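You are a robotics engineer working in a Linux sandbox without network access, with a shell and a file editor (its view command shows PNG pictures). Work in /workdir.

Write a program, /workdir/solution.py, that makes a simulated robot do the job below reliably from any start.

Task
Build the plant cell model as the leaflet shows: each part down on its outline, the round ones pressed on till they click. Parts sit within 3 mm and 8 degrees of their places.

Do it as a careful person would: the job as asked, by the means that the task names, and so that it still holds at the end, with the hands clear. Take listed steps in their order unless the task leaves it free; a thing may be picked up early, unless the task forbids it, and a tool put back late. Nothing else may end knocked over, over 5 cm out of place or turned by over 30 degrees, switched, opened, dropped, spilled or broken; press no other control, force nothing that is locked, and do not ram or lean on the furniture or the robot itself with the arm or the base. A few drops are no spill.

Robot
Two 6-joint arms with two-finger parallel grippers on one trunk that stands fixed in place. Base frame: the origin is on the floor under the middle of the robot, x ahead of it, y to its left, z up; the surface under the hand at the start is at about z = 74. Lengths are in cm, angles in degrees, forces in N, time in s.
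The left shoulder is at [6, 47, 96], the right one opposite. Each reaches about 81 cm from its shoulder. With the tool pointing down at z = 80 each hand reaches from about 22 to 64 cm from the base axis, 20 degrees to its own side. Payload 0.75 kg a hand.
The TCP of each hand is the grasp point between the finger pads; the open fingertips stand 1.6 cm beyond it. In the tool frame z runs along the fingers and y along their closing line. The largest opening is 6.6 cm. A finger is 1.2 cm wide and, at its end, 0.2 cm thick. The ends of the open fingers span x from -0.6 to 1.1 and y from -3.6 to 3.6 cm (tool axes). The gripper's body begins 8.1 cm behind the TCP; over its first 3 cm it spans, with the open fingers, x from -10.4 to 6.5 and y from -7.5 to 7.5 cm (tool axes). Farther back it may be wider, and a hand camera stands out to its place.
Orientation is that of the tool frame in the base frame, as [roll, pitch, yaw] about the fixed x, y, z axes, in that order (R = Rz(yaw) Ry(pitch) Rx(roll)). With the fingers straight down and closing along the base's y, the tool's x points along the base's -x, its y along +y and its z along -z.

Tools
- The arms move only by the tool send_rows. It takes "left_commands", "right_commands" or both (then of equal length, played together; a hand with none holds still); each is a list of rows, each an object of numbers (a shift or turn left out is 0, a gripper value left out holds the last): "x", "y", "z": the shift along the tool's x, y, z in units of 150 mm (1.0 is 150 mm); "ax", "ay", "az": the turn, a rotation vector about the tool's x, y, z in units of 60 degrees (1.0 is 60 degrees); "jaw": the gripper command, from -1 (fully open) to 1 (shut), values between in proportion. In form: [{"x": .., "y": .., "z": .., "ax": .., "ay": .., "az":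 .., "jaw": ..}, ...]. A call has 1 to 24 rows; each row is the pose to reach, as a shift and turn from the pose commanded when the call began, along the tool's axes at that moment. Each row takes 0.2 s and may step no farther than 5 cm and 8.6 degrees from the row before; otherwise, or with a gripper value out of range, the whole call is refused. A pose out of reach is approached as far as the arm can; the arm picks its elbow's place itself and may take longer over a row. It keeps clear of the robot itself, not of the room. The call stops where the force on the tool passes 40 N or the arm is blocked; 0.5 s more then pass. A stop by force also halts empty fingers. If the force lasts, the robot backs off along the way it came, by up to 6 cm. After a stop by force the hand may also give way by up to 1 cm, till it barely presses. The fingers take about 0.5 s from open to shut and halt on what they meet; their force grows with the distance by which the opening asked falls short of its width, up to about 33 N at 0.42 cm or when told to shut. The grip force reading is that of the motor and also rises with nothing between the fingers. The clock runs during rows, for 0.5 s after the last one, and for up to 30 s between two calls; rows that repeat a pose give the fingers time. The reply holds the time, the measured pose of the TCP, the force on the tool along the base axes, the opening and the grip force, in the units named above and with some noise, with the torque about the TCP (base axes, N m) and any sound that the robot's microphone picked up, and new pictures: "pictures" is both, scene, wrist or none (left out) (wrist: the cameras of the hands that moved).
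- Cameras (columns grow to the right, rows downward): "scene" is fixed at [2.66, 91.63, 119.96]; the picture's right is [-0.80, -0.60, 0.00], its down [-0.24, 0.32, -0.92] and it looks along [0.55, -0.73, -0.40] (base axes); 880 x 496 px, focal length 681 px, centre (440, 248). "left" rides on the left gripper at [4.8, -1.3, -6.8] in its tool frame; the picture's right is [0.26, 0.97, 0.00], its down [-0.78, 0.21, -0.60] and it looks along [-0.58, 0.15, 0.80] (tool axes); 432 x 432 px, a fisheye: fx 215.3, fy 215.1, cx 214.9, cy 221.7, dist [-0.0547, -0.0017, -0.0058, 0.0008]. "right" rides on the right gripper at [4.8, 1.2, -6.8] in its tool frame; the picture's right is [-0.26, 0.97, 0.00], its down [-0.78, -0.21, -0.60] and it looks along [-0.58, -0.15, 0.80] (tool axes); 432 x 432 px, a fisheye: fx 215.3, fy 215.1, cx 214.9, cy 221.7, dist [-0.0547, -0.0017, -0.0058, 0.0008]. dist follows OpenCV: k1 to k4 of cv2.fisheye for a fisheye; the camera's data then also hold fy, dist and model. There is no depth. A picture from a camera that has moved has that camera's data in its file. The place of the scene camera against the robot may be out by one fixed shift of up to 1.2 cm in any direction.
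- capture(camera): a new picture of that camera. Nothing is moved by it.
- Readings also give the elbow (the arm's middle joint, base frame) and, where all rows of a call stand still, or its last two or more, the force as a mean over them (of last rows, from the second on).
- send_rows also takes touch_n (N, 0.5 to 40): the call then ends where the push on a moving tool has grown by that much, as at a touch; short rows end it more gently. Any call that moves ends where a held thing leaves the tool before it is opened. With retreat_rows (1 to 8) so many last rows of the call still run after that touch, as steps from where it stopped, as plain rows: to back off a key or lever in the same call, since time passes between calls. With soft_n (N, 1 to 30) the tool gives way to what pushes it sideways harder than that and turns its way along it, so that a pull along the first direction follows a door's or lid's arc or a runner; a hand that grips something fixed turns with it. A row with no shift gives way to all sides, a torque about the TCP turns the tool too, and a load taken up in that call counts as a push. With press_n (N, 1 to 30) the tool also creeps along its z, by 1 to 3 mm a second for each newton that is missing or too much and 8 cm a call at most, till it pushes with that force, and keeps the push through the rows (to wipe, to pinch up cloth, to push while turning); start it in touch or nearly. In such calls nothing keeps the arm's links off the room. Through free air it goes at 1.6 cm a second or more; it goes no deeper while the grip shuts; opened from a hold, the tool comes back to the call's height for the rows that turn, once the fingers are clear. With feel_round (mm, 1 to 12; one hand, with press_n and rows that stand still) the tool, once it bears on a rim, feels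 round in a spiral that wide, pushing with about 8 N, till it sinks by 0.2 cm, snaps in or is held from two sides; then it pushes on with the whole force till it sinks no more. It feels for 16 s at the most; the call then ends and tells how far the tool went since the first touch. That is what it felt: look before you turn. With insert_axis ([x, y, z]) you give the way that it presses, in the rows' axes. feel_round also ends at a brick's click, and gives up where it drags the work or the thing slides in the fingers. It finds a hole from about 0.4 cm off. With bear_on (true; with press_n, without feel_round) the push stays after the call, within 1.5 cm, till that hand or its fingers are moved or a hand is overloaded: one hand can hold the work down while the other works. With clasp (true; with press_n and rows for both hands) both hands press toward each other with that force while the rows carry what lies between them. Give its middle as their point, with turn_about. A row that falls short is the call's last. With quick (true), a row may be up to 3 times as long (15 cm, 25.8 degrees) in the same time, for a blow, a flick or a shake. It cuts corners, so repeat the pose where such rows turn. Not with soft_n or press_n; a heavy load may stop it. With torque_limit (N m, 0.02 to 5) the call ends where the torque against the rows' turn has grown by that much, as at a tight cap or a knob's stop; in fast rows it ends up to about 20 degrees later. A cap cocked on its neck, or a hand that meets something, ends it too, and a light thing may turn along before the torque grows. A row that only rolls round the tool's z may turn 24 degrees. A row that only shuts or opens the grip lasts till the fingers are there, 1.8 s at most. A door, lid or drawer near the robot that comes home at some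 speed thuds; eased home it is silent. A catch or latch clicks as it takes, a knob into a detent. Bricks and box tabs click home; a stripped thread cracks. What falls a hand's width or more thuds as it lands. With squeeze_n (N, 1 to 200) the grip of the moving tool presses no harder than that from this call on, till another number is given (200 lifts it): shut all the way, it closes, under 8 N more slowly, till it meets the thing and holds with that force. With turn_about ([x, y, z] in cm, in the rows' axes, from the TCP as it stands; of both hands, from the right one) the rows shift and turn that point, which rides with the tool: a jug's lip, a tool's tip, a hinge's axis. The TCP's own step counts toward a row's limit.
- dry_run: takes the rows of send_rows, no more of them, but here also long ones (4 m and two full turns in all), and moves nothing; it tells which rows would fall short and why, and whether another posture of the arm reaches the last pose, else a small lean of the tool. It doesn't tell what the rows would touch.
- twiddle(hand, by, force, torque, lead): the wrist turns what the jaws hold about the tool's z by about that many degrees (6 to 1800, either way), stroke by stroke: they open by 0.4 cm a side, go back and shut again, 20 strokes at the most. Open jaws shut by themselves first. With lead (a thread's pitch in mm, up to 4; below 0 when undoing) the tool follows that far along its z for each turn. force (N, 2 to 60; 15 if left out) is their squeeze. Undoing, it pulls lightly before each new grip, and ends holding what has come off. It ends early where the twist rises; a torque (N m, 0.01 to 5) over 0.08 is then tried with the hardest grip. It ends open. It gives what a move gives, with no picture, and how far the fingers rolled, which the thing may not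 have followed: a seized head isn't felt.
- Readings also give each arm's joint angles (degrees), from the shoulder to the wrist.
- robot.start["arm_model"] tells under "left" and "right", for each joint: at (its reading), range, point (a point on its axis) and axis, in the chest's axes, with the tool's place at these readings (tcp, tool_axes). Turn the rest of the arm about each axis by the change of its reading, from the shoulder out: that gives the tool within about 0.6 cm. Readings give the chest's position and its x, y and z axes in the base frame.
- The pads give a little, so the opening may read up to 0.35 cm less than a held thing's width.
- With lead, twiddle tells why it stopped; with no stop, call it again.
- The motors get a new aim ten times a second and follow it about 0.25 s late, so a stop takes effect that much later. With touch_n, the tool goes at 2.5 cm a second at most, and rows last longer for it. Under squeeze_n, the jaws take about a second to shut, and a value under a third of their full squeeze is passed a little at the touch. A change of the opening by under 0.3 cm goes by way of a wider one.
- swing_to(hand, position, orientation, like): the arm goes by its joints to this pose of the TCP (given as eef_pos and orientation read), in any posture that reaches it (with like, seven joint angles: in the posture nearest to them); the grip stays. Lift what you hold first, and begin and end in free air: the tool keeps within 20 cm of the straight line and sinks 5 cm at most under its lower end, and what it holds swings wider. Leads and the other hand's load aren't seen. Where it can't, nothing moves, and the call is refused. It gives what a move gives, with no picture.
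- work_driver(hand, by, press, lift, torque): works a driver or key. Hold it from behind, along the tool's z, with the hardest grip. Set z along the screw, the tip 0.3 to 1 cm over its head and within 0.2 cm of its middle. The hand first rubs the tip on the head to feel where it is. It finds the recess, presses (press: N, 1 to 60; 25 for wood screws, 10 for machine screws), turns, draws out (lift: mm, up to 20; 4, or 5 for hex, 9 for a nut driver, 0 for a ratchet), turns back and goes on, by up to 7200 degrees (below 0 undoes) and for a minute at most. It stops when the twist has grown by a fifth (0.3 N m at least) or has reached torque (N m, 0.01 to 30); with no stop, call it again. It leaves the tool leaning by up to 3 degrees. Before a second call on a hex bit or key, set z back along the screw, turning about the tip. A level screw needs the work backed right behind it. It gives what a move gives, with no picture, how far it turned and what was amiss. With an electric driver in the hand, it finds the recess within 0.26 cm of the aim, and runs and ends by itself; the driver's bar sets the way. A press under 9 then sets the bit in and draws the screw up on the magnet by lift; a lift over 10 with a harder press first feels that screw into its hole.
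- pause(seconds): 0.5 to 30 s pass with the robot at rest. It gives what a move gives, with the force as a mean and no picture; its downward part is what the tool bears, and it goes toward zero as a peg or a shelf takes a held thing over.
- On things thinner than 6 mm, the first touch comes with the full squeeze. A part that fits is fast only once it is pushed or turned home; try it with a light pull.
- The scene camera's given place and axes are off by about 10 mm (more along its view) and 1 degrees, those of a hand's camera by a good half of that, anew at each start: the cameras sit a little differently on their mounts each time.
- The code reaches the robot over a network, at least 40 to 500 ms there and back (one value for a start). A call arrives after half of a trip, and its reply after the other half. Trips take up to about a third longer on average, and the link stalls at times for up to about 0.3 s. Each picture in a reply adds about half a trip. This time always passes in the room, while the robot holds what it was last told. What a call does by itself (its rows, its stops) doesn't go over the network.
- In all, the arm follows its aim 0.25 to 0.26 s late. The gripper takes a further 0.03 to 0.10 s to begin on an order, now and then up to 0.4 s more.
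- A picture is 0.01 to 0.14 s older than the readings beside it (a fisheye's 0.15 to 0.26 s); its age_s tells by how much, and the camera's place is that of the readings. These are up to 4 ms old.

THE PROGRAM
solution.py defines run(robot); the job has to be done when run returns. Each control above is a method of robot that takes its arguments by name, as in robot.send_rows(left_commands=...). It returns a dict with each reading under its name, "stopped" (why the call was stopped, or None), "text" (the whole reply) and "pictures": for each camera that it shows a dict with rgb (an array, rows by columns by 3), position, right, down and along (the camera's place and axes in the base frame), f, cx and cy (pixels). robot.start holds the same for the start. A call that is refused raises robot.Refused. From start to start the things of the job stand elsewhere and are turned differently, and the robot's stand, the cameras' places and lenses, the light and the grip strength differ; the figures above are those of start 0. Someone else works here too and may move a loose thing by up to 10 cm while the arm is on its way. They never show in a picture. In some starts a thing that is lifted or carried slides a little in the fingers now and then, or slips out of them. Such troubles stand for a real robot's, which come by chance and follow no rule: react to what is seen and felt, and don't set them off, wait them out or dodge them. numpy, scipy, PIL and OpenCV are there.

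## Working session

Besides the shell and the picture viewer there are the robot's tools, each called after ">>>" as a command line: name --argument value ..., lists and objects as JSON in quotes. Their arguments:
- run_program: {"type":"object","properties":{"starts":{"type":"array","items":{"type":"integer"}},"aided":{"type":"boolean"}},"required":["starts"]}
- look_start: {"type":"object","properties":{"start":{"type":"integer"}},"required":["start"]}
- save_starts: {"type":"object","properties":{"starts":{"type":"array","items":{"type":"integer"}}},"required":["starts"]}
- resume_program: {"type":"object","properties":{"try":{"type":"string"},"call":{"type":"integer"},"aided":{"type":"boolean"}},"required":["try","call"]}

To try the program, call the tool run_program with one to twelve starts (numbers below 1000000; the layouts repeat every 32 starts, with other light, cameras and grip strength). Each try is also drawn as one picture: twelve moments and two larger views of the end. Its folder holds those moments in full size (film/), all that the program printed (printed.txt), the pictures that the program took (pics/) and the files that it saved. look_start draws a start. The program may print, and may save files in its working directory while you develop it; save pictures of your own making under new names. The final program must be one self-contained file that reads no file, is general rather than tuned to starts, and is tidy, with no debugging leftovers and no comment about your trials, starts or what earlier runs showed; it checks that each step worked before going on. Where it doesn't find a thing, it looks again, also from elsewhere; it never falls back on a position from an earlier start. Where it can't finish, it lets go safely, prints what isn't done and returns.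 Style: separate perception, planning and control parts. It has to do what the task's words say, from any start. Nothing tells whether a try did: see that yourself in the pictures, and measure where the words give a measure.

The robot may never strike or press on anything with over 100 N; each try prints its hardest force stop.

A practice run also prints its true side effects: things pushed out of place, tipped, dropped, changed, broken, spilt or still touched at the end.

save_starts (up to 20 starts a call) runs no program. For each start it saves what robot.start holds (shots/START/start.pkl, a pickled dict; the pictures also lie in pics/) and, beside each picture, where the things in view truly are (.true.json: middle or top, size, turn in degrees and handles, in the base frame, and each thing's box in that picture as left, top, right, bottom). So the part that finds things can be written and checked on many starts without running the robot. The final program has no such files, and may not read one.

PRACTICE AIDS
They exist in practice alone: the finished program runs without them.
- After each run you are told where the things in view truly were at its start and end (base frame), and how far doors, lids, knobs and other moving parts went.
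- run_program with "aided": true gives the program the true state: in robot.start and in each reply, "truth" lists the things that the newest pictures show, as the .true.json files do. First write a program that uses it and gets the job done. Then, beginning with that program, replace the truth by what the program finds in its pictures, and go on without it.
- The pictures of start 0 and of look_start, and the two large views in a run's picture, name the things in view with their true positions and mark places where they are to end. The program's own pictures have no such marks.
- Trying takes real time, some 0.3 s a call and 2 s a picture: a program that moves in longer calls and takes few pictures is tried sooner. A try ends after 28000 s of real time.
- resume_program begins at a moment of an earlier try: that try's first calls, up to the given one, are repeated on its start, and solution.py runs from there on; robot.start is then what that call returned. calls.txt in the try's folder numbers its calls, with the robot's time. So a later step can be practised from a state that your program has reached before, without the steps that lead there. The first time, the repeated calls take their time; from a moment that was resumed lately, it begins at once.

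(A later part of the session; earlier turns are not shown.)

```bash
cd /workdir; cat src/38_terrain.py src/60_plan.py
```

```text
# ======================================================================
# Perception: the table
# ======================================================================

class Terrain:
    """A map of the table from above, without the kit: its heights, and where a part could be set down."""

    SCALE = 4.0
    CORNER = np.array([10.0, -80.0])
    SIZE = (85, 160)
    TRAY_HALF = np.array([12.5, 10.5, 0.0])
    TRAY_FLOOR, TRAY_RIM, TRAY_RIM_WIDTH = 0.6, 1.0, 0.8
    CLUTTER_SLOPE = 2.5

    def __init__(self, views, parts):
        x, y = (corner + np.arange(size * self.SCALE) / self.SCALE for corner, size in zip(self.CORNER, self.SIZE))
        self.points = np.stack(np.broadcast_arrays(x[:, None], y[None], TABLE_Z + 0.7), -1)
        seen, wood, paleness = np.sum([self._survey(view) for view in views], axis=0, dtype=np.float32)
        loose, spanned = np.zeros((2, *seen.shape), np.float32)
        for part in parts:
            self.paint(loose, part.footprint(1.2), 1)
        self.paint(spanned, np.vstack([base_corners(views[-1].base)] + [part.footprint(3.0) for part in parts]), 1)
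        beside_base = np.min([off_base(view.base, self.points) for view in views], axis=0)
        clutter = np.uint8((wood < 0.4 * seen) & (loose == 0) & (beside_base > 1.5))
        for operation, size in ((cv2.MORPH_OPEN, 5), (cv2.MORPH_CLOSE, 13)):
            clutter = cv2.morphologyEx(clutter, operation, np.ones((size, size)))
        self.heights = TABLE_Z + self.CLUTTER_SLOPE * self.depth_within(clutter)
        self.level = (spanned > 0) & (seen > 0) & (clutter == 0)
        paleness = np.where((wood > 0) & (clutter == 0) & (beside_base > 0), paleness / np.maximum(wood, 1), -0.05)
        for tray in self._trays(np.float32(paleness), 1 - loose, spanned):
            outside = self._off_tray(tray, self.points)
            rim = (outside < 0) & (outside > -self.TRAY_RIM_WIDTH)
            self.heights[outside < 0] = TABLE_Z + np.where(rim, self.TRAY_RIM, self.TRAY_FLOOR)[outside < 0]
            self.level &= ~rim

    def _survey(self, view):
        """Which cells a view shows, which of them are wood, and how pale that wood is."""
        eye = view.pose[:3, 3]
        tint, seen = view.from_above(view.tint, self.points)
        seen &= np.linalg.norm(self.points[..., :2] - eye[:2], axis=-1) < 1.5 * (eye[2] - TABLE_Z)
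        seen = cv2.erode(np.uint8(seen), np.ones((5, 5))) > 0
        tint = cv2.GaussianBlur(tint, (0, 0), 1.0)
        wood = seen & is_wood(tint)
        return seen, wood, wood * np.clip(tint @ (-1, 1, 0.15), -0.12, 0.15)

    def _off_tray(self, tray, points):
        return (abs(carry(inverse(tray), points)) - self.TRAY_HALF)[..., :2].max(-1)

    def _trays(self, paleness, valid, area):
        """The poses of the wooden trays, which are paler than the table, with their middles in an area."""
        patch = level_grid((0, 0), 18, 0, self.SCALE).transpose(1, 0, 2)
        yaws, contrasts = np.arange(-90, 90, 5), []
        for yaw in yaws:
            outside = self._off_tray(level_frame(0, 0, 0, yaw), patch)
            inner, outer = (cv2.filter2D(paleness * valid, -1, band) / (cv2.filter2D(valid, -1, band) + 1)
                            for band in (np.float32(abs(outside - half) < abs(half)) for half in (-1.5, 0.6)))
            contrasts.append((inner - outer) * area)
        contrasts, trays = np.array(contrasts), []
        while contrasts.max() > 0.07:
            index, row, column = np.unravel_index(contrasts.argmax(), contrasts.shape)
            trays.append(level_frame(*self.points[row, column], yaws[index]))
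            contrasts[:, np.linalg.norm(self.points - trays[-1][:3, 3], axis=-1) < 26] = 0
        return trays

    def depth_within(self, mask):
        return cv2.distanceTransform(np.uint8(mask), cv2.DIST_L2, 5) / self.SCALE

    def paint(self, image, points, value):
        """Raises a map to a value within the convex hull of points."""
        cells = np.round((points[:, 1::-1] - self.CORNER[::-1]) * self.SCALE * 16).astype(np.int32)
        layer = cv2.fillConvexPoly(np.zeros_like(image), cv2.convexHull(cells), float(value), shift=4)
        np.maximum(image, layer, out=image)

    def at(self, image, points):
        cells = np.round((points[..., :2] - self.CORNER) * self.SCALE).astype(int)
        return image[np.clip(cells[..., 0], 0, image.shape[0] - 1), np.clip(cells[..., 1], 0, image.shape[1] - 1)]
# ======================================================================
# Planning
# ======================================================================

TILTS = np.array([-20, -10, 0, 10, 15, 20, 25, 30, 35, 40, 45, 50, 55])
HEADINGS = np.arange(0, 360, 15)
HOP_COST = 3.0


class Obstacles:
    """Height maps of all that a hand must keep clear of, but for the part that it handles."""

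    BODY = np.array([[x, y, -8.1] for x in (-10.4, -6, -2, 2.5, 6.5) for y in (-7, -3.5, 0, 3.5, 7)] + [[5.5, 0, -6.3]])
    FINGER = np.array([[x, y, Fingers.TIP - depth] for depth in (0, 0.6, 1.3, 2.2, 3.4, 4.8)
                       for x in (-0.17 - 0.36 * depth, 0.3, 0.82 + 0.2 * depth)
                       for y in (0.1 * depth, 0.18 + 0.44 * depth)])

    def __init__(self, bench, without=None):
        terrain = self.terrain = bench.terrain
        inside = -off_base(bench.base, terrain.points)
        self.kit = np.float32((FLOOR_Z + RIM_HEIGHT * (inside < RIM_WIDTH)) * (inside > 0))
        for part in bench.parts + bench.placed_parts:
            if part is not without:
                terrain.paint(self.kit, part.footprint(), part.body[:, 2].max())
        self.kit_grown, self.terrain_grown = (cv2.dilate(heights, np.ones((15, 15)))
                                              for heights in (self.kit, terrain.heights))
        self.rims = cv2.dilate(terrain.heights, cv2.getStructuringElement(cv2.MORPH_ELLIPSE, (5, 5)))

    def _sinks(self, heights, tools, points):
        """How deep the points of each tool pose sink into a height map."""
        placed = points @ np.swapaxes(tools[..., :3, :3], -1, -2) + tools[..., None, :3, 3]
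        return (self.terrain.at(heights, placed) - placed[..., 2]).max(-1)

    def _fingers(self, gap):
        finger = self.FINGER + (0, gap / 2, 0)
        return np.vstack([finger, finger * (1, -1, 1)])

    def cost(self, tools, gaps=()):
        """The cost of coming near things with the hand's body and, at the given gaps, with its fingers."""
        checks = [(self.kit_grown, self.BODY, 0.8, 5), (self.terrain_grown, self.BODY, 0.5, 1)]
        if len(gaps):
            fingers = np.vstack([self._fingers(gap) for gap in gaps])
            checks += [(self.kit, fingers, 0.1, 10), (self.terrain.heights, fingers, 0.15, 10),
                       (self.rims, fingers, 0.3, 3)]
        return sum(weight * np.maximum(self._sinks(heights, tools, points) + margin, 0)
                   for heights, points, margin, weight in checks)

    def headroom(self, tools, gap, load=np.zeros((0, 3))):
        """How far the hand, with the points of its load, stays above everything along a path of tool poses."""
        points = np.vstack([self.BODY, self._fingers(gap), load])
        return -self._sinks(np.maximum(self.kit_grown, self.terrain_grown), tools, points).max()

    def free_spots(self, radius, keep_clear=None):
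        """Places on bare, level ground with that much room all round."""
        terrain, taken = self.terrain, np.float32(self.kit > 0)
        if keep_clear is not None:
            terrain.paint(taken, keep_clear, 1)
        free = (terrain.depth_within(terrain.level) > radius + 1) & (terrain.depth_within(taken == 0) > radius + 2.5)
        spots = np.dstack([terrain.points[..., :2], terrain.heights])
        return spots[::8, ::8][free[::8, ::8]]


def beam_clearance(tools):
    """How far the hand stays from the beam that carries the arms along the table's near edge."""
    corners = np.vstack([Obstacles.BODY, [[0, 5, -3], [0, -5, -3]]])
    x, z = (tools[..., axis, :3] @ corners.T + tools[..., axis, 3:] for axis in (0, 2))
    return np.hypot(np.maximum(x - 14, 0), np.maximum(z - 77, 0)).min(-1) - 5


def strain(arm, tools):
    """The cost of an arm's posture at tool poses and just above them; infinite where it can't work.

    An arm is unsteady when it is nearly stretched out or its wrist is nearly straight.
    """
    kinematics, costs = arm.kinematics, []
    for poses in (tools, raised(tools, 4)):
        joints = kinematics.inverse(poses) - arm.model.offsets
        stretch, roll, bend = np.linalg.norm(kinematics.wrist(poses), axis=-1), abs(joints[..., 3]), joints[..., 4]
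        leeway = np.minimum(joints - kinematics.limits[:, 0], kinematics.limits[:, 1] - joints)
        fits = ((leeway > (5, 1, 5, 5, 5, 8)).all(-1) & (bend > 9) & (roll < 105)
                & (stretch < kinematics.upper_arm + kinematics.forearm - 0.6))
        overshoots = [(stretch - 55) / 4, (stretch - 57.8) / 0.8, (32 - stretch) / 6, roll / 100, (28 - bend) / 14,
                      (60 - leeway[..., 5]) / 60, (6 - leeway[..., 1]) / 2]
        costs.append(np.where(fits, np.square(np.maximum(overshoots, 0)).sum(0), np.inf))
    return np.maximum(*costs) + np.square(tilt_of(tools) / 35) + np.square(np.maximum(2.5 - beam_clearance(tools), 0))


def strain_at_slot(arm, tools):
    """Fitting a part asks for a more upright hand than taking it."""
    return 1.5 * strain(arm, tools) + np.square(np.maximum(tilt_of(tools) - 22, 0) / 8)


def grips(height, headings, tilts):
    """Tool poses, in the frame of a thing's foot, that grip its middle with the fingertips at that height."""
    axes, angle = tool_axes(headings, tilts), np.radians(tilts)
    rise = height + (Fingers.TIP - GRIP_POINT[2]) * np.cos(angle) + 0.5 * abs(np.sin(angle))
    return frame(np.multiply.outer(rise, (0, 0, 1)) - axes @ GRIP_POINT, axes)


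def width_across(kind, skew):
    """A part's width between fingers whose heading is skewed against its length."""
    ring = oval(kind.length / 2, kind.width / 2, kind.power, 96)[0] @ level_axes(skew)
    return 2 * abs(ring[abs(ring[:, 0]) < 1.0, 1]).max()


def repeats(tools, height, failed_grips):
    """How often the fingers have failed along about the same line and at about the same height."""
    return sum(np.exp(-np.square(wrap(heading_of(tools) - heading, 180) / 25) - np.square((height - level) / 0.5))
               for heading, level in failed_grips)


def fitting_yaws(kind):
    return HEADINGS if kind.round else np.array([0, 180])


@dataclass
class Pick:
    """A way to take a part: the tool's pose in the part's frame, the fingertips' height, and how wide to open."""
    cost: float
    arm: object
    part: Part
    grip: np.ndarray
    height: float
    gap: float


@dataclass
class Put:
    """A way to put a held part down: its pose in the room, on its slot or on a spot of the table."""
    cost: float
    pose: np.ndarray
    on_slot: bool


class Route:
    """The cheapest ways to bring a part to its slot, set down and taken anew on the way where one grip won't do.

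    Costs are tabled by arm, by hold (across the part, or by its ends) and by the hand's tilt.
    """

    def __init__(self, arms, bench, slot, part=None, pull=None):
        """Given a pull of the base, the part is only taken out of its way."""
        kind = self.kind = slot.kind
        self.arms, self.pull, self.ground = arms, pull, bench.ground
        self.obstacles = Obstacles(bench, without=part)
        self.goal = (pull.end if pull else bench.base) @ slot.pose
        self.holds = (0,) if kind.round or kind.length > WIDEST_GAP - 0.8 else (0, 90)
        helds = inverse(grips(kind.grip_height, np.array(self.holds)[:, None], TILTS))
        self.direct = np.array([[self._cost_at_slot(arm, held).min(0) for held in helds] for arm in arms])

    @property
    def _goals(self):
        return self.goal @ frame(axes=level_axes(fitting_yaws(self.kind)))

    def _cost_at_slot(self, arm, helds):
        """For each way round that fits the slot, the cost of each of a stack of holds."""
        tools, by_ends = self._goals[:, None] @ inverse(helds), not self.kind.round and abs(helds[0, 1, 0]) > 0.7
        cost = strain_at_slot(arm, tools) + 5 * by_ends
        gap = (self.kind.length if by_ends else self.kind.width) + 0.8
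        return cost if self.pull else cost + self.obstacles.cost(tools, [gap])

    def _cost_at_spots(self, arm, tools):
        cost = strain(arm, tools)
        cost[cost < np.inf] += self.obstacles.cost(tools[cost < np.inf])
        return cost

    @staticmethod
    def _lean_cost(lean):
        """A part let go on the table at a slight lean settles by itself."""
        return np.where(abs(lean) <= 16, np.square(lean / 9), np.inf)

    @cached_property
    def spots(self):
        return self.obstacles.free_spots(self.kind.length / 2, self.pull.swept if self.pull else None)

    @cached_property
    def _by_spots(self):
        """The cost to go of a part that lies at each spot in each yaw, and of a held one that is first set down."""
        tools = frame(self.spots)[:, None, None] @ grips(self.kind.grip_height, HEADINGS[:, None], TILTS)
        alike = len(fitting_yaws(self.kind))
        costs = np.array([self._cost_at_spots(arm, tools) for arm in self.arms])
        costs = costs.reshape(len(self.arms), len(self.spots), alike, len(HEADINGS) // alike, len(TILTS)).min(2)
        costs = np.stack([np.roll(costs, -hold // HEADINGS[1], 2) + hold / 90 for hold in self.holds], 1)
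        held, leaning = self.direct, self._lean_cost(TILTS[:, None] - TILTS)
        for _ in range(3):
            lying = HOP_COST + (costs + np.minimum(held, self.direct)[:, :, None, None]).min((0, 1, 4))
            held = ((costs + lying[..., None]).min((2, 3), initial=np.inf)[:, :, None] + leaning).min(3)
        return np.tile(lying, alike), held

    def _picks(self, part, onward, short=0.0):
        """The best grips of each sort; a short grip takes the part nearer to the hand than its middle."""
        kind, standing = self.kind, raised(part.pose, max(self.ground(part.middle) - part.pose[2, 3], 0))
        skews = (0,) if kind.round else (0, -15, 15, -30, 30, -45, 45, 75, 90, 105)
        for skew, (height, height_cost) in itertools.product(skews, kind.grip_heights):
            width, hold = width_across(kind, skew), int(skew > 45)
            if width > WIDEST_GAP - 0.6 or hold >= len(self.holds):
                continue
            choices = grips(height, skew + fitting_yaws(kind)[:, None], TILTS)
            choices = shifted(choices, short * unit(choices[..., :3, 0] * (1, 1, 0)))
            tools = standing @ choices
            extra = (height_cost + hold + np.square((skew - 90 * hold) / 12)
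                     + 2 * repeats(tools, height, part.failed_grips))
            by_arm = [strain(arm, tools) + extra + rest[hold] for arm, rest in zip(self.arms, onward)]
            for room, room_cost in ((2.0, 0), (1.1, 0.7)):
                gap = min(width + room, WIDEST_GAP)
                crowding = self.obstacles.cost(tools, np.linspace(width, gap, 3)) + room_cost
                for arm, costs in zip(self.arms, by_arm + crowding):
                    yield Pick(costs.min(), arm, part, choices[best_of(costs)], height, gap)

    def pick(self, part, favourite=None):
        """The best way to take the part; the arm that is at work already is slightly favoured."""
        def cheapest(onward, short=0.0):
            return min(self._picks(part, onward, short), key=lambda pick: pick.cost - 0.3 * (pick.arm is favourite))

        if not self.pull:
            pick = cheapest(self.direct)
            if pick.cost < self.direct.min() + HOP_COST + 1:
                return pick
        by_spot = self._by_spots[1]
        pick = cheapest(by_spot if self.pull else np.minimum(by_spot, self.direct))
        for short in np.linspace(0.3, 0.45 + (self.kind.length - self.kind.width) / 2, 3):
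            if pick.cost == np.inf:
                pick = cheapest(by_spot, short)
        return pick

    def put(self, arm, held, onto_slot):
        """The best place for the part that an arm holds, with the pose held in its tool."""
        best = Put(np.inf, self.goal, True)
        if onto_slot and not self.pull:
            costs = self._cost_at_slot(arm, held[None])
            best = Put(costs.min(), self._goals[costs.argmin()], True)
        if best.cost < self.direct.min() + HOP_COST or not len(self.spots):
            return best
        for lean in (0, -6, 6, -11, 11, -16, 16):
            axes = turn(lean * held[1, :3])
            rest = frame((0, 0, -(SHAPES[self.kind].cloud @ axes[2]).min()), axes)
            poses = frame(self.spots[:, None], level_axes(HEADINGS)) @ rest
            costs = (self._cost_at_spots(arm, poses @ inverse(held)) + self._by_spots[0] + self._lean_cost(lean)
                     + 0.02 * apart(poses, arm.tool))
            if costs.min() < best.cost:
                best = Put(costs.min(), poses[best_of(costs)], False)
        return best


def best_of(costs):
    return np.unravel_index(costs.argmin(), costs.shape)


@dataclass
class Pull:
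    """A way to draw the cell base nearer by its rim; grip is the tool's pose in the base's frame."""
    start: np.ndarray
    distance: float
    cost: float = 0.0
    arm: object = None
    grip: np.ndarray = None

    @property
    def end(self):
        return shifted(self.start, (-self.distance, 0, 0))

    @property
    def swept(self):
        return np.vstack([base_corners(self.start), base_corners(self.end)])

    def room(self, terrain):
        """How far each cell of the map is from the ground that the base sweeps."""
        area = np.zeros_like(terrain.heights)
        terrain.paint(area, self.swept, 1)
        return terrain.depth_within(area == 0)

    def blockers(self, bench):
        room = self.room(bench.terrain)
        return [part for part in bench.loose_parts
                if bench.terrain.at(room, part.body).min() < 1.8 and off_base(self.start, part.middle) > 0]


class PullPlanner:
    """Weighs drawing the cell base toward the robot, for slots that the arms reach only at a slant or not at all."""

    NEAREST = 23.0
    GAP = 2.6

    def __init__(self, arms, bench):
        self.arms, self.bench = arms, bench

    def _effort(self, base):
        """Roughly what the open slots would cost with the base at that pose."""
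        total = 0
        for kind in KINDS:
            slots = [slot for slot in self.bench.open_slots if slot.kind == kind]
            if slots:
                costs = rough_costs(self.arms, base, slots, self.bench.loose(kind))
                total += costs[linear_sum_assignment(costs)].sum()
        return total

    def _rim_grips(self):
        """Grips on the near rim, with a cost that grows with their distance from the line of the pull."""
        base = self.bench.base
        corners = np.c_[octagon(*np.subtract(BASE_HALF, RIM_WIDTH / 2), BASE_CORNER - 0.3 * RIM_WIDTH), np.zeros(8)]
        feet = np.array([frame(a + share * (b - a), level_axes(bearing(b - a)))
                         for a, b in zip(corners, np.roll(corners, -1, 0))
                         for share in np.linspace(0, 1, int(np.linalg.norm(b - a) / 1.3) + 1)[1:-1]])
        offsets = feet[:, :3, 3] @ base[:3, :3].T
        near = (offsets[:, 0] < 0) & (abs(offsets[:, 1]) < 6)
        choices = feet[near, None, None] @ grips(0.15, np.array([[0], [180]]), TILTS[TILTS <= 30])
        return choices, np.square(offsets[near, 1] / 2.5)[:, None, None] + self._crowding(base @ choices)

    def _crowding(self, tools):
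        return Obstacles(replace(self.bench, parts=[])).cost(tools, [self.GAP])

    def best(self):
        bench, terrain = self.bench, self.bench.terrain
        choices, grip_costs = self._rim_grips()
        pulls = [Pull(bench.base, 0.0, self._effort(bench.base))]
        for distance in np.arange(base_corners(bench.base)[:, 0].min() - self.NEAREST, 3, -2.0):
            pull = Pull(bench.base, distance)
            if (terrain.heights[pull.room(terrain) == 0] > TABLE_Z + 2).any():
                continue
            effort = self._effort(pull.end) + 1.3 * HOP_COST * (1 + len(pull.blockers(bench))) + 0.1 * distance
            for arm in self.arms:
                costs = grip_costs + np.maximum(*(strain(arm, base @ choices) for base in (pull.start, pull.end)))
                pulls.append(replace(pull, cost=effort + costs.min(), arm=arm, grip=choices[best_of(costs)]))
        return min(pulls, key=lambda pull: pull.cost)


def rough_costs(arms, base, slots, parts):
    """What each of some slots would cost with each of some parts of their kind, leaving obstacles aside."""
    def by_tilt(measure, pose):
        kind = slots[0].kind
        tools = pose @ grips(kind.grip_height, fitting_yaws(kind)[:, None], TILTS)
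        return np.array([measure(arm, tools).min(0) for arm in arms])

    costs = np.zeros((len(slots), len(parts)))
    takes = [by_tilt(strain, part.pose) for part in parts]
    for row, slot in enumerate(slots):
        put = by_tilt(strain_at_slot, base @ slot.pose)
        for column, (part, take) in enumerate(zip(parts, takes)):
            reach = np.array([np.linalg.norm((part.middle - arm.kinematics.shoulder)[:2]) for arm in arms])
            by_spot = put.min(1) + 1.5 * HOP_COST + np.clip(reach - 50, 0, 25) / 3
            costs[row, column] = min((take + put).min(), by_spot.min(), 100)
    return costs


def choose_part(arms, bench, slot):
    """The loose part that suits a slot best, given its kind's other open slots; one on the base comes first."""
    parts = bench.sure(slot.kind) or bench.loose(slot.kind)
    parts = [part for part in parts if off_base(bench.base, part.middle) < 0] or parts
    slots = [slot] + [other for other in bench.open_slots if other.kind == slot.kind and other != slot]
    return parts[linear_sum_assignment(rough_costs(arms, bench.base, slots[:len(parts)], parts))[1][0]]
```

```bash
cd /workdir; cat src/85_handling.py src/90_main.py
```

```text
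# ======================================================================
# Control: handling the parts
# ======================================================================

class Slipped(Setback):
    """A part has left the hand."""


class Jammed(Setback):
    """A part won't go on its slot as it is held."""


@dataclass
class Load:
    """A part in a hand: its pose in the tool, the opening that holds it, and where it was taken."""
    arm: Arm
    kind: Kind
    held: np.ndarray
    width: float
    origin: np.ndarray

    @property
    def pose(self):
        return self.arm.tool @ self.held

    @property
    def foot(self):
        return self.held[:3, 3]

    @property
    def points(self):
        return carry(self.held, SHAPES[self.kind].cloud[::4])

    @property
    def lost(self):
        return self.arm.gap < min(self.width, self.kind.width) - 0.7

    def tool_for(self, pose):
        return pose @ inverse(self.held)

    def miss(self, pose):
        """The twist from a pose to where the part is."""
        return twist_of(inverse(pose) @ self.pose)


class Handling:
    """Taking, carrying and setting down one part; each step checks itself and raises Setback if it fails."""

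    ABOVE = 4.0

    def __init__(self, hands):
        self.hands, self.bench = hands, hands.bench

    def take(self, pick):
        arm, part, kind = pick.arm, pick.part, pick.part.kind
        planned = part.pose
        part.failed_grips.append((heading_of(planned @ pick.grip), pick.height))
        self.hands.go(arm, raised(planned @ pick.grip, self.ABOVE), pick.gap)
        if not self.bench.confirm(part, self.hands.look(arm)):
            raise Setback(f"the {kind.name} wasn't seen where it was")
        if apart(part.pose, planned) > 1.5 or abs(yaw_of(inverse(planned) @ part.pose)) > 12:
            part.failed_grips.pop()
            raise Setback(f"the {kind.name} has moved")
        if apart(part.pose @ pick.grip, arm.tool) > 0.4:
            arm.move(raised(part.pose @ pick.grip, self.ABOVE - 1), free=True)
        try:
            self._surround(pick)
            return self._close_on(pick)
        except Setback:
            arm.grip(pick.gap)
            arm.move(raised(arm.tool, self.ABOVE))
            raise

    def _surround(self, pick):
        """Brings the open fingers down round the part, correcting by sight."""
        arm, part, kind = pick.arm, pick.part, pick.part.kind
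        ground = self.bench.ground(part.middle)
        room = np.array((0.14, 0.25, 0.23) if kind.dome else (0.3, 0.25, 0.3))
        arrived = arm.move(part.pose @ pick.grip, step=1.0)
        for attempt, leniency in enumerate((1, 1.2, 1.4, 1.7)):
            if attempt:
                arrived = arm.settle(part.pose @ pick.grip, GRIP_POINT, 0.06, tries=2)
            pose, support = refit_standing(self.hands.look(arm), kind, part.pose, ground, 0.7, (-6, 0, 6))
            if support < 0.5:
                part.sureness = 0.4
            if support < 0.5 or not arrived:
                break
            level = part.pose[2, 3] if attempt else standing_level(pose[2, 3], ground)
            part.move_to(drawn_to_height(pose, arm.camera, level))
            miss = carry(arm.tool, GRIP_POINT) - carry(part.pose @ pick.grip, GRIP_POINT) + (0, 0, 0.06)
            if (abs(miss @ level_axes(heading_of(arm.tool))) < leniency * room).all():
                return
        raise Setback(f"the fingers didn't get round the {kind.name}")

    def _close_on(self, pick):
        """Shuts the fingers gently, and firmly only once the part is seen to sit well between them."""
        arm, part, kind = pick.arm, pick.part, pick.part.kind
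        arm.grip(0, squeeze=8)
        planned, skew = inverse(pick.grip), wrap(heading_of(pick.grip), 90)
        width = kind.length if abs(planned[1, 0]) > 0.7 and not kind.round else kind.width
        before = inverse(arm.tool) @ part.pose
        guess = arm.tool @ shifted(before, (0, -before[1, 3], 0))
        pose, support = refit_standing(self.hands.look(arm), kind, guess, self.bench.ground(part.middle), 0.5,
                                       np.arange(min(skew, 0) - 8, max(skew, 0) + 9, 4))
        held = inverse(arm.tool) @ pose
        along, across, depth = abs(held - planned)[:3, 3]
        if support > 0.5:
            part.move_to(pose)
            if along < (0.35 if kind.round else 0.8) and across < 0.2 and depth < 0.45 and abs(arm.gap - width) < 0.3:
                arm.grip(0)
                if -0.4 < arm.gap - width < 0.15:
                    self.bench.parts.remove(part)
                    return Load(arm, kind, held, arm.gap, pose)
        raise Setback(f"the grip on the {kind.name} didn't hold")

    def check(self, load):
        """Raises Slipped if the part is no longer between the fingers."""
        if "left the tool" in (load.arm.stopped or ""):
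            load.arm.grip(0)
        if load.lost:
            self.bench.note_fallen(Part(load.kind, levelled(load.pose, self.bench.ground(load.pose[:3, 3])), 0.5))
            load.arm.grip(load.width + 1.5)
            raise Slipped(f"the {load.kind.name} slipped out")

    def carry(self, load, pose):
        try:
            self.hands.go(load.arm, load.tool_for(pose), load=load.points)
        finally:
            self.check(load)

    def release(self, load):
        arm = load.arm
        arm.grip(min(arm.gap + 1.1, WIDEST_GAP))
        arm.move(raised(arm.tool, self.ABOVE))

    def press_again(self, load, slot):
        """Presses a round part down where it sits; it counts as placed unless it pops off as it is let go."""
        load.arm.nudge(load.tool_for(raised(load.pose, -0.4)), load.foot, free=False)
        clicks = self.hands.ear.clicks
        self.release(load)
        self.bench.placed.append(slot)
        if self.hands.ear.clicks < clicks:
            self.bench.reopen(slot)

    def set_down(self, load, pose):
        self.carry(load, raised(pose, 1.8))
        load.arm.move(load.tool_for(raised(pose, -0.2)), step=0.5)
        self.check(load)
        if load.miss(pose)[2] > 1.3:
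            raise Setback(f"there is something under the {load.kind.name}")
        self._let_go(load)

    def abandon(self, load):
        """Lowers the part onto whatever is under it, and leaves it there."""
        foot = load.pose[:3, 3]
        load.arm.move(raised(load.arm.tool, self.bench.ground(foot) - foot[2]), step=0.5)
        self._let_go(load)

    def _let_go(self, load):
        self.bench.parts.append(Part(load.kind, levelled(load.pose, self.bench.ground(load.pose[:3, 3]))))
        self.release(load)

    def pull_base(self, pull):
        arm, start = pull.arm, pull.start
        self.hands.go(arm, raised(start @ pull.grip, self.ABOVE), PullPlanner.GAP)
        base = self.hands.find_base(arm)
        if apart(base, start) > 1.5:
            raise Setback("the cell base isn't where it was")
        arm.move(raised(base @ pull.grip, 2), free=True)
        arm.move(base @ pull.grip, step=0.7)
        arm.grip(0)
        if arm.gap > RIM_WIDTH - 0.5:
            grip = inverse(self.bench.base) @ arm.tool
            arm.move(shifted(arm.tool, (-pull.distance, 0, 0)), step=1.0)
            self.bench.base = levelled(arm.tool @ inverse(grip), FLOOR_Z)
            arm.move(arm.tool)
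        arm.grip(PullPlanner.GAP)
        arm.move(raised(arm.tool, self.ABOVE + 3))
        if self.hands.find_base(arm)[0, 3] > pull.end[0, 3] + 3:
            raise Setback("the cell base didn't come along")


class Fitting:
    """Puts a held part on its slot: over it by sight, down by feel, and home till it clicks if it is round."""

    HIGH = 3.2
    HOVER = 1.2
    TRIES = 6
    PLAIN_TRIES = 3

    def __init__(self, handling, load, slot, pose):
        self.handling, self.hands, self.bench = handling, handling.hands, handling.bench
        self.load, self.arm, self.slot = load, load.arm, slot
        self.goal, self.place = pose, inverse(self.bench.base) @ pose
        self.entry = 0.65 if slot.kind.round else 0.55
        self.clicks_before = self.hands.ear.clicks

    def run(self):
        self.handling.carry(self.load, raised(self.goal, self.HIGH))
        self._sight()
        for attempt in range(self.TRIES):
            self._line_up()
            if self._snap_on(attempt) if self.slot.kind.round else self._lay_on(attempt):
                self.handling.release(self.load)
                return self._verify()
            self._back_off()
        raise Jammed(f"the {self.slot.kind.name} wouldn't go down")

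    def _sight(self):
        """Looks at the held part and at the base; either may have moved so far that a new plan is needed."""
        load, wanted = self.load, self.load.tool_for(self.goal)
        self.handling.check(load)
        view = self.hands.look(self.arm)
        load.held = refit_held(view, load.kind, load.held)[0]
        view.cover(carry(load.pose, SHAPES[load.kind].cloud))
        base = self.hands.see_base(view)
        if base is None:
            self.hands.find_base(self.arm, load)
            raise Setback("the cell base wasn't in sight")
        self.goal = base @ self.place
        change = twist_of(inverse(wanted) @ load.tool_for(self.goal))
        if np.linalg.norm(change[:3]) > 2 or np.linalg.norm(change[3:]) > 8:
            raise Setback("the cell base or the held part has moved")

    @property
    def _height(self):
        return self.load.miss(self.goal)[2]

    @property
    def _held_up(self):
        return self._height > self.HOVER + 0.4

    @property
    def _hover(self):
        """Where the part waits so as to sink squarely onto its peg or rib."""
        above = np.clip(self._height, self.HOVER - 0.15, self.HOVER + 0.1) - self.entry
        return shifted(raised(self.goal, self.entry), above * self.arm.sinking_way(self.load.foot))

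    def _line_up(self):
        load = self.load
        for _ in range(4):
            if not self.arm.settle(load.tool_for(self._hover), load.foot, 0.05, tries=4):
                self.handling.check(load)
                raise Setback(f"the {self.arm.side} hand was stopped over the cell base")
            self._sight()
            if apart(load.pose, self._hover) < 0.07 and abs(load.miss(self.goal)[5]) < 1 and not self._held_up:
                break
        if apart(load.pose, self._hover) > 0.3 or self._held_up:
            raise Setback(f"the {load.kind.name} can't be brought over its place")

    def _enter(self):
        """Lowers the part, and presses it down if it passes over its peg or rib."""
        self.clicks_before = self.hands.ear.clicks
        self.arm.sink(self.load.foot, self._height - 0.2)
        if -0.2 < self._height - self.entry < 0 and not self._clicked:
            self.arm.sink(self.load.foot, 0.3)
        self.handling.check(self.load)
        if self._height > self.entry - 0.15 and not self._clicked:
            return False
        home = raised(self.goal, -0.4 if self.slot.kind.round else -0.25)
        self.arm.nudge(self.load.tool_for(home), self.load.foot, free=False)
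        self.handling.check(self.load)
        return True

    @property
    def _clicked(self):
        return self.hands.ear.clicks > self.clicks_before

    def _snap_on(self, attempt):
        if (self._enter() or attempt >= self.PLAIN_TRIES) and not self._clicked:
            self.arm.feel_in(12 + 2 * attempt)
        return self._clicked

    def _lay_on(self, attempt):
        if not self._enter():
            if attempt < self.PLAIN_TRIES:
                return False
            self.arm.feel_in(5)
        self._sight()
        miss = self.load.miss(self.goal)
        return np.linalg.norm(miss[:2]) < 0.15 + 0.02 * attempt and miss[2] < 0.35 and np.linalg.norm(miss[3:5]) < 7

    def _back_off(self):
        arm = self.arm
        if not arm.aim_known:
            arm.move(raised(arm.tool, self.HIGH))
            arm.swing(arm.tool)
        else:
            arm.move(raised(arm.tool, max(self.HOVER - self._height, 0.5)), step=0.5)
        self._sight()

    def _verify(self):
        """Books the part as placed if it has clicked and stayed so, or is seen on its outline."""
        slot = self.slot
        self.bench.placed.append(slot)
        if slot.kind.round and self._clicked:
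            return
        view = self.hands.look(self.arm)
        base = self.hands.see_base(view)
        if slot.kind.round or seat_support(view, slot.kind, self.goal if base is None else base @ self.place) < 0.6:
            self.bench.reopen(slot)
# ======================================================================
# The job
# ======================================================================

class Builder:
    """Goes through the leaflet's steps, trying each one anew after a setback."""

    TRIES = 5

    def __init__(self, robot):
        self.hands = Hands(robot)
        self.arms, self.bench = self.hands.arms, self.hands.bench
        self.survey, self.handling = Survey(self.hands), Handling(self.hands)
        self.weighed_base = None

    def _persist(self, step, *arguments):
        for _ in range(self.TRIES):
            try:
                return step(*arguments)
            except Setback as setback:
                last = setback
        raise last

    def _take(self, part, route):
        pick = route.pick(part, self.hands.active)
        if pick.cost == np.inf:
            part.sureness = 0.3
            raise Setback(f"the {part.kind.name} is out of reach")
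        return self.handling.take(pick)

    def _move_part(self, part, slot, pull=None):
        """Takes a part once, and puts it on its slot or at least nearer to that."""
        route = Route(self.arms, self.bench, slot, part, pull)
        load, jammed = self._take(part, route), False
        for attempt in range(6):
            put = route.put(load.arm, load.held, onto_slot=attempt < 3 and not jammed)
            try:
                if put.cost == np.inf:
                    return self.handling.set_down(load, load.origin)
                if put.on_slot:
                    return Fitting(self.handling, load, slot, put.pose).run()
                return self.handling.set_down(load, put.pose)
            except Slipped:
                raise
            except Setback as setback:
                jammed |= isinstance(setback, Jammed)
                route = Route(self.arms, self.bench, slot, pull=pull)
        self.handling.abandon(load)

    def _clear_way(self, pull):
        """Sets aside the parts that the base would push along."""
        for _ in range(self.TRIES):
            for part in pull.blockers(self.bench):
                slots = [slot for slot in self.bench.open_slots if slot.kind == part.kind]
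                self._move_part(part, min(slots, key=lambda slot: apart(self.bench.base @ slot.pose, part.pose)), pull)
            self.survey.look_over(pull)
            if not pull.blockers(self.bench):
                return
        raise Setback("the way for the cell base didn't get clear")

    def _bring_base_in_reach(self):
        """Draws the base nearer if that pays; weighed anew whenever the base turns out to have moved."""
        if self.weighed_base is not None and apart(self.weighed_base, self.bench.base) < 3:
            return
        for kind in KINDS:
            self.survey.look_for(kind)
        pull = PullPlanner(self.arms, self.bench).best()
        if pull.distance:
            self._clear_way(pull)
            self.handling.pull_base(pull)
        self.weighed_base = self.bench.base

    def _press_popped(self, latest):
        """While fewer round parts are home than placed, presses them again, beginning next to the latest slot."""
        bench, ear = self.bench, self.hands.ear
        topmost = {(slot.x, slot.y): slot for slot in bench.round_slots_filled}.values()
        for slot in sorted(topmost, key=lambda slot: apart(slot.pose, latest.pose)):
            if ear.clicks < len(bench.round_slots_filled):
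                part = bench.reopen(slot)
                load = self._persist(self._take, part, Route(self.arms, bench, slot, part))
                self.handling.press_again(load, slot)
        ear.clicks = len(bench.round_slots_filled)

    def _advance(self, slot):
        """Brings a part to a slot, or one grip nearer to it."""
        self._persist(self._bring_base_in_reach)
        self.survey.look_for(slot.kind)
        if not self.bench.loose(slot.kind):
            raise Setback(f"no {slot.kind.name} was found")
        self._move_part(choose_part(self.arms, self.bench, slot), slot)
        self._press_popped(slot)

    def _fill(self, slot):
        """If a slot takes many tries, the table is mapped and the base's place weighed anew."""
        failure = Setback(f"the {slot.kind.name} didn't get to its place")
        for attempt in range(5 * self.TRIES):
            if attempt and attempt % self.TRIES == 0:
                self._persist(self.survey.map_table)
                self.weighed_base = None
            try:
                self._advance(slot)
            except Setback as setback:
                failure = setback
            if slot in self.bench.placed:
                return
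        raise failure

    def build(self):
        self._persist(self.hands.wake)
        self._persist(self.survey.calibrate)
        self._persist(self.survey.map_table)
        for _ in range(len(SLOTS) + self.TRIES):
            self._fill(self.bench.open_slots[0])
            if not self.bench.open_slots:
                self._persist(self.survey.inspect)
            if not self.bench.open_slots:
                return

    def withdraw(self):
        self._persist(self.hands.park)


def run(robot):
    builder = Builder(robot)
    for stage in (builder.build, builder.withdraw):
        try:
            stage()
        except Setback as setback:
            print(f"Stopped, because {setback}.")
    if builder.bench.open_slots:
        print("Not in place:", ", ".join(slot.kind.name for slot in builder.bench.open_slots))
```

```bash
cd /workdir; cat src/70_arm.py src/80_skills.py
```

```text
# ======================================================================
# Control: one arm
# ======================================================================

@dataclass
class Ear:
    """Counts the round parts that are home, by the sounds with which they snap on and pop off."""
    clicks: int = 0

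    def listen(self, reply):
        heard = reply.get("heard") or ""
        self.clicks += heard.count("snap") - heard.count("pop")


class Arm:
    """Moves one hand between true poses, allowing for the sag and friction of its joints."""

    SAG = np.array([0.0, 1.49, 0.34, 0.35, 0.15, 0.0])
    FRICTION = np.array([0.15, 0.35, 0.24, 0.18, 0.28, 0.18])
    LOADED_FRICTION = np.array([0.0, 0.9, 0.24, 0.0, 0.0, 0.0])
    ROW_UNITS = {"x": 15, "y": 15, "z": 15, "ax": 60, "ay": 60, "az": 60}
    ROWS_PER_CALL = 24

    def __init__(self, robot, side, ear):
        start, picture = robot.start, robot.start["pictures"][side]
        self.robot, self.side, self.outward = robot, side, 1 if side == "left" else -1
        self.kinematics = Kinematics(start["arm_model"][side], np.array(start["chest position"]))
        self.lens = Lens(picture)
        self.ear, self.trim = ear, np.zeros(6)
        self._note(start)
        left, _, right = np.linalg.svd(np.array([picture["right"], picture["down"], picture["along"]]).T)
        self.model = ArmModel(self.kinematics, inverse(self.read_pose) @ frame(picture["position"], left @ right))
        self.aim, self.aim_known = self.read_pose, False

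    def _note(self, reply):
        axes = Rotation.from_euler("xyz", reply[self.side + "_orientation"], degrees=True).as_matrix()
        self.read_pose = frame(reply[self.side + "_eef_pos"], axes)
        self.joints = self.kinematics.inverse(self.read_pose)
        angles = np.delete(reply[self.side + "_joint angles"], 2)
        if angles[2] < 35 or angles[4] < 8:
            self.joints = angles
        self.gap = reply[self.side + "_finger_gap"]
        self.stopped = reply.get("stopped") or next((key for key in reply if "out of reach" in key), None)
        self.ear.listen(reply)

    @property
    def tool(self):
        return self.model.tool(self.joints)

    @property
    def camera(self):
        return self.model.camera(self.joints)

    def heading_to(self, point):
        return bearing(point[:2] - self.kinematics.shoulder[:2])

    def shoot(self, base):
        rgb = self.robot.capture(camera=self.side)["pictures"][self.side]["rgb"]
        return View(rgb, self.lens, self.camera, Fingers(self.model.mount, self.gap), base)

    def _sag(self, joints):
        leverage = self.kinematics.leverage(joints)
        return self.SAG * leverage + self.trim, self.FRICTION + self.LOADED_FRICTION * abs(leverage)

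    def _play(self, commands, gap=None, **options):
        """Sends commanded joint angles as rows; False if the robot stopped on the way."""
        poses = []
        for pose in map(self.kinematics.forward, commands):
            last = poses[-1] if poses else self.aim
            step = twist_of(inverse(last) @ pose)
            count = int(max(np.linalg.norm(step[:3]) / 4.8, np.linalg.norm(step[3:]) / 8.4)) + 1
            poses += [last @ twist(step * k / count) for k in range(1, count + 1)]
        for first in range(0, len(poses), self.ROWS_PER_CALL):
            batch = poses[first:first + self.ROWS_PER_CALL]
            if not self._send([twist_of(inverse(self.aim) @ pose) for pose in batch], gap, **options):
                return False
            self.aim = batch[-1]
        return True

    def _send(self, steps, gap=None, **options):
        rows = [{key: float(value / size) for (key, size), value in zip(self.ROW_UNITS.items(), step)}
                for step in steps]
        if gap is not None:
            rows = [dict(row, jaw=float(np.clip(1 - 2 * gap / WIDEST_GAP, -1, 1))) for row in rows]
        return self._call(self.robot.send_rows, **{self.side + "_commands": rows}, **options)

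    def _call(self, control, **arguments):
        try:
            self._note(control(**arguments))
        except self.robot.Refused as refusal:
            self.stopped = str(refusal)
            return False
        if self.stopped:
            self._lose_aim()
        return not self.stopped

    def _lose_aim(self):
        """After a stop or a press, the commanded pose is known only roughly."""
        self.aim, self.aim_known = self.kinematics.forward(self.joints - self._sag(self.joints)[0]), False

    def follow(self, path, gap=None, free=False):
        """Goes through joint angles, each joint led by its friction, and eases the lead off at the end.

        In free air, what is left over trims the next commands.
        """
        commands, last, lead = [], self.joints, 0
        for joints in path:
            sag, friction = self._sag(joints)
            lead = lead if joints is last else friction * np.clip((joints - last) / 0.04, -1, 1)
            commands.append(joints - sag + lead)
            last = joints
        commands += commands[-1:] * 2 + [last - sag]
        idle = np.ptp([self.joints, *path], axis=0) < 1e-6
        arrived = self._play(np.where(idle, self.kinematics.inverse(self.aim), commands), gap)
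        if arrived and free:
            self.trim = np.clip(self.trim + 0.4 * np.clip(self.joints - last, -0.5, 0.5), -0.8, 0.8)
        return arrived

    def line(self, start, end, step):
        shift, swing = end[:3, 3] - start[:3, 3], turn_of(end[:3, :3] @ start[:3, :3].T)
        count = int(max(np.linalg.norm(shift) / step, np.linalg.norm(swing) / 7.5)) + 1
        return [self.model.joints(frame(start[:3, 3] + shift * k / count, turn(swing * k / count) @ start[:3, :3]))
                for k in range(1, count + 1)]

    def move(self, pose, step=1.5, free=False):
        return self.follow(self.line(self.tool, pose, step), free=free)

    def _rates(self, point):
        """Shift of a point of the tool, and turn of the tool, per degree of each joint."""
        jacobian = self.kinematics.jacobian(self.joints)
        return jacobian[:3] + np.radians(np.cross(jacobian[3:].T, self.tool[:3, :3] @ point)).T, jacobian[3:]

    def _creep(self, change, distance, free=False):
        shares = np.linspace(0, 1, int(distance / 0.3) + 2)[1:]
        return self.follow([self.joints + share * change for share in shares], free=free)

    def nudge(self, pose, point, free=True):
        """Brings a point of the tool to where a pose nearby has it, by the joints that move most finely."""
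        tool, (shifts, swings) = self.tool, self._rates(point)
        shift, swing = carry(pose, point) - carry(tool, point), turn_of(pose[:3, :3] @ tool[:3, :3].T)
        for used in ([3, 4, 5], [1, 3, 4, 5], [0, 1, 4, 5]):
            change = np.zeros(6)
            change[used] = np.linalg.lstsq(np.vstack([5 * shifts[:2], shifts[2], swings[2]])[:, used],
                                           np.r_[5 * shift[:2], shift[2], swing[2]], rcond=None)[0]
            if abs(shifts[2] @ change - shift[2]) < 0.1 and np.linalg.norm(swings @ change - swing) < 1.5:
                return self._creep(change, np.linalg.norm(shift), free)
        return self.move(pose, 0.4, free)

    def sinking_way(self, point):
        """The line, per cm of height, on which the shoulder alone moves a point of the tool."""
        way = self._rates(point)[0][:, 1]
        return way / way[2]

    def sink(self, point, depth):
        """Lowers a point of the tool by the shoulder alone, so that friction can't bend its way."""
        return self._creep(-depth / self._rates(point)[0][2, 1] * np.eye(6)[1], depth)

    def settle(self, pose, point, tolerance, tries=5):
        """Brings a point of the tool into place, within a tolerance as seen from above."""
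        for _ in range(tries):
            miss = carry(pose, point) - carry(self.tool, point)
            if np.linalg.norm(miss * (1, 1, 0.4)) < tolerance:
                break
            if not (self.nudge(pose, point) if np.linalg.norm(miss) < 0.6 else self.move(pose, 0.8, free=True)):
                return False
        return True

    def arc(self, start, end):
        """Tool poses from one to another by way of the joints, with the height on a straight ramp."""
        first, last = self.model.joints(start), self.model.joints(end)
        count = int(max(np.linalg.norm(end[:3, 3] - start[:3, 3]) / 3.5, abs(last - first).max() / 7.0)) + 1
        shares = np.linspace(0, 1, count + 1)
        poses = np.array([self.model.tool(first + share * (last - first)) for share in shares])
        poses[:, 2, 3] = start[2, 3] + shares * (end[2, 3] - start[2, 3])
        return poses

    def travel(self, goal, height, gap=None):
        """Rises to a clear height, goes over and comes straight down to the goal."""
        up, over = (raised(end, max(height - end[2, 3], 0)) for end in (self.tool, goal))
        if not self.aim_known:
            self.move(raised(up, 1))
            self.swing(self.tool)
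        path = self.line(self.tool, up, 1.8)
        path += path[-1:] + [self.model.joints(pose) for pose in self.arc(up, over)[1:]]
        if over[2, 3] > goal[2, 3] + 0.2:
            path += path[-1:] + self.line(over, goal, 1.8)
        self.trim = self.trim / 2
        if self.follow(path, gap, free=True):
            return True
        if "out of reach" in self.stopped and self.tool[2, 3] > height - 1.5:
            self.move(raised(self.tool, 5))
            return self.swing(raised(over, 5)) and self.follow(self.line(self.tool, goal, 1.8), gap)
        return False

    def swing(self, pose):
        """Goes by the joints through free air; afterwards the commanded pose is known again."""
        joints = self.model.joints(pose)
        command = joints - self.SAG * self.kinematics.leverage(joints)
        aim = self.kinematics.forward(command)
        angles = Rotation.from_matrix(aim[:3, :3]).as_euler("xyz", degrees=True)
        if self._call(self.robot.swing_to, hand=self.side, position=aim[:3, 3].tolist(), orientation=angles.tolist(),
                      like=np.insert(command, 2, 0).tolist()):
            self.aim, self.aim_known, self.trim = aim, True, np.zeros(6)
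        return not self.stopped

    def feel_in(self, force):
        """Presses straight down, and feels round for the way in if the load doesn't sink at once.

        If that doesn't end in a stop, the arm is left sprung against the work; the stop at a light touch eases it.
        """
        down = self.read_pose[:3, :3].T @ (0, 0, -1)
        if self._send([np.zeros(6)], press_n=force, feel_round=5, insert_axis=down.tolist()):
            self._send([np.r_[depth * down, 0, 0, 0] for depth in (0.2, 0.4, 0.6, 0.8)], touch_n=1)
        self._lose_aim()

    def grip(self, gap, squeeze=200):
        return self._send([np.zeros(6)], gap, squeeze_n=squeeze)


# ======================================================================
# Control: looking round
# ======================================================================

class Setback(Exception):
    """A step didn't work; what is known of the table has been brought up to date."""


class Hands:
    """Both arms at the table: one works while the other waits aside.

    The first search for the cell base is centred on the middle of the area that both arms reach.
    """

    WORK_AREA = level_frame(48, 0, FLOOR_Z, 0)

    def __init__(self, robot):
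        self.ear = Ear()
        self.arms = [Arm(robot, "right", self.ear), Arm(robot, "left", self.ear)]
        self.bench = Bench(self.WORK_AREA)
        self.tracker = BaseTracker()
        self.active = None

    @staticmethod
    def _parking(arm):
        return frame((30, 42 * arm.outward, 97), tool_axes(0))

    def wake(self):
        for arm in self.arms:
            arm.swing(raised(arm.tool, 2))
        self.active = self.arms[1]
        self.park()
        self.active = self.arms[0]

    @property
    def in_turn(self):
        """The arm at work, then the other."""
        return sorted(self.arms, key=lambda arm: arm is not self.active)

    def park(self):
        if self.active:
            self.go(self.active, self._parking(self.active), WIDEST_GAP)
            self.active = None

    def try_go(self, arm, goal, gap=None, load=np.zeros((0, 3))):
        """Takes a hand to a pose, over all that is known to be in the way; False if it was stopped."""
        if arm is not self.active:
            self.park()
            self.active = arm
        height = 85.0
        if self.bench.terrain:
            height = max(min(arm.tool[2, 3], goal[2, 3]), 80.0)
            path = arm.arc(*(raised(end, max(height - end[2, 3], 0)) for end in (arm.tool, goal)))
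            path[:, 2, 3] = height
            height += np.clip(1.3 - Obstacles(self.bench).headroom(path, gap or arm.gap, load), 0, 12)
        return arm.travel(goal, height, gap)

    def go(self, arm, goal, gap=None, load=np.zeros((0, 3))):
        if not self.try_go(arm, goal, gap, load):
            raise Setback(f"the {arm.side} hand was stopped on its way")

    def look(self, arm):
        return arm.shoot(self.bench.base)

    def see_base(self, view, anew=False):
        """The base's pose as a view shows it, or None."""
        fit = (self.tracker.discover if anew else self.tracker.locate)(view, self.bench.placed)
        if fit is None:
            return None
        view.base = self.bench.base = levelled(view.pose @ fit.pose, FLOOR_Z)
        return view.pose @ fit.pose

    def find_base(self, arm, load=None):
        """The base's pose, seen from where the hand is or else from higher up."""
        for lookout in (None, (44, 14, 94), (44, 0, 94), (50, 28, 94)):
            if lookout:
                place = np.multiply(lookout, (1, arm.outward, 1))
                self.try_go(arm, frame(place, tool_axes(arm.heading_to(place), 10)))
            view = self.look(arm)
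            if load:
                view.cover(carry(load.pose, SHAPES[load.kind].cloud))
            base = self.see_base(view)
            if base is not None:
                return base
        raise Setback("the cell base wasn't found")

    def look_at(self, point, swivel=0.0):
        """A close view of a point on the table, from as near above it as an arm comes."""
        arm = self.active if self.active and abs(point[1]) < 8 else self.arms[int(point[1] > 0)]
        heading, backs = arm.heading_to(point), np.arange(-10, 40, 2)
        places = np.r_[point[:2], max(point[2] + 6, 83)] - backs[:, None] * heading_vector(heading)
        tools = frame(places, tool_axes(heading + swivel, np.minimum(backs, 20)))
        costs = np.maximum(strain(arm, tools) + Obstacles(self.bench).cost(tools, [WIDEST_GAP]), 4)
        if costs.min() < 12:
            self.try_go(arm, tools[np.argmin(costs + 0.01 * abs(backs - 0.5))], WIDEST_GAP)
        return self.look(arm)


class Survey:
    """Finds the cell base, calibrates both arms on it, and maps the table."""

    STATIONS = ((38, 10, -15), (54, 22, 10), (62, 44, 10), (38, 46, -15))
    CALIBRATION_VIEWS = ((-70, 0, 84), (0, 0, 90), (0, 30, 85), (100, 0, 84), (150, -20, 86),
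                         (45, 30, 84), (-45, 30, 84), (0, 15, 83), (125, -25, 85))

    def __init__(self, hands):
        self.hands, self.bench = hands, hands.bench
        self.calibration = Calibration([arm.model for arm in hands.arms])

    def _tour(self, height=95.0, heading=0.0):
        """Views of the whole table."""
        for arm, (x, y, tilt) in itertools.product(self.hands.in_turn, self.STATIONS):
            if self.hands.try_go(arm, frame((x, y * arm.outward, height), tool_axes(heading * arm.outward, tilt))):
                yield self.hands.look(arm)

    def _calibrate_arm(self, arm):
        """Sights the base in several postures of the arm."""
        sighted = 0
        for swivel, tilt, height in self.CALIBRATION_VIEWS:
            heading = arm.heading_to(self.bench.base[:3, 3])
            tool = frame((*self.bench.base[:2, 3], height), tool_axes(heading + swivel * arm.outward, tilt))
            tool = shifted(tool, -4 * heading_vector(heading))
            while np.linalg.norm(arm.kinematics.wrist(tool)) > 57:
                tool = shifted(tool, -heading_vector(heading))
            if sighted == 5 or not self.hands.try_go(arm, tool):
                continue
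            fit = self.hands.tracker.locate(self.hands.look(arm), [])
            if fit and fit.hits > 220:
                if apart(arm.camera @ fit.pose, self.bench.base) > (6, 3, 1.5, 1.5, 1.5)[sighted]:
                    self.calibration.note_base_moved()
                self.calibration.add_sight(arm.model, arm.joints, fit.pose)
                self.calibration.solve()
                self.bench.base = levelled(arm.camera @ fit.pose, FLOOR_Z)
                sighted += 1
        if sighted < 3:
            raise Setback(f"the {arm.side} hand didn't see enough of the cell base")

    def calibrate(self):
        views = itertools.chain(self._tour(), self._tour(90, -35), self._tour(90, 35))
        if all(self.hands.see_base(view, anew=True) is None for view in views):
            raise Setback("the cell base wasn't found")
        for arm in self.hands.in_turn:
            self._calibrate_arm(arm)

    def map_table(self):
        views = []
        for view in self._tour():
            self.hands.see_base(view)
            self.bench.update(view)
            views.append(view)
        if len(views) < len(self.STATIONS):
            raise Setback("the table couldn't be looked over")
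        self.bench.terrain = Terrain(views, self.bench.loose_parts)

    def _search_views(self, kind):
        """Views of where parts of a kind were last seen, then of the whole table, then of the cell base."""
        unsure = [part for part in self.bench.vanished + self.bench.parts if part.kind == kind and part.sureness <= 0.5]
        for part in unsure[:-4:-1]:
            yield from (self.hands.look_at(part.middle, swivel) for swivel in (0, 50, -50))
        yield from self._tour(92, -25)
        yield from self._tour(88, 25)
        yield from (self.hands.look_at(corner) for corner in base_corners(self.bench.base))

    def look_for(self, kind):
        """Looks round until all the loose parts of a kind are surely known, or there is nowhere left to look."""
        views = self._search_views(kind)
        while len(self.bench.sure(kind)) < self.bench.wanted(kind) and (view := next(views, None)):
            self.bench.update(view)

    def look_over(self, pull):
        """Looks for parts on the strip of table over which the cell base is to be drawn."""
        self.hands.go(pull.arm, frame((38, pull.start[1, 3], 92), tool_axes(0, -15)))
        view = self.hands.look(pull.arm)
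        self.hands.see_base(view)
        self.bench.update(view)
        if apart(self.bench.base, pull.start) > 1.5:
            raise Setback("the cell base has moved")

    def inspect(self):
        """Looks the model over, and opens the slots again on which the parts plainly don't sit."""
        doubts = dict.fromkeys(self.bench.placed, 0)
        for swivel in (0, 0, 40, -40, 0, 70, -70):
            if not doubts:
                return
            view = self.hands.look_at((self.bench.base @ min(doubts, key=doubts.get).pose)[:3, 3], swivel)
            base = self.hands.see_base(view)
            if base is None:
                continue
            for slot in [slot for slot in doubts if shows(view, Part(slot.kind, base @ slot.pose))]:
                doubts[slot] += 1
                if seat_support(view, slot.kind, base @ slot.pose) > (0.35 if slot.kind.round else 0.6):
                    del doubts[slot]
        for slot in [slot for slot, count in doubts.items() if count > 2]:
            self.bench.reopen(slot)
```

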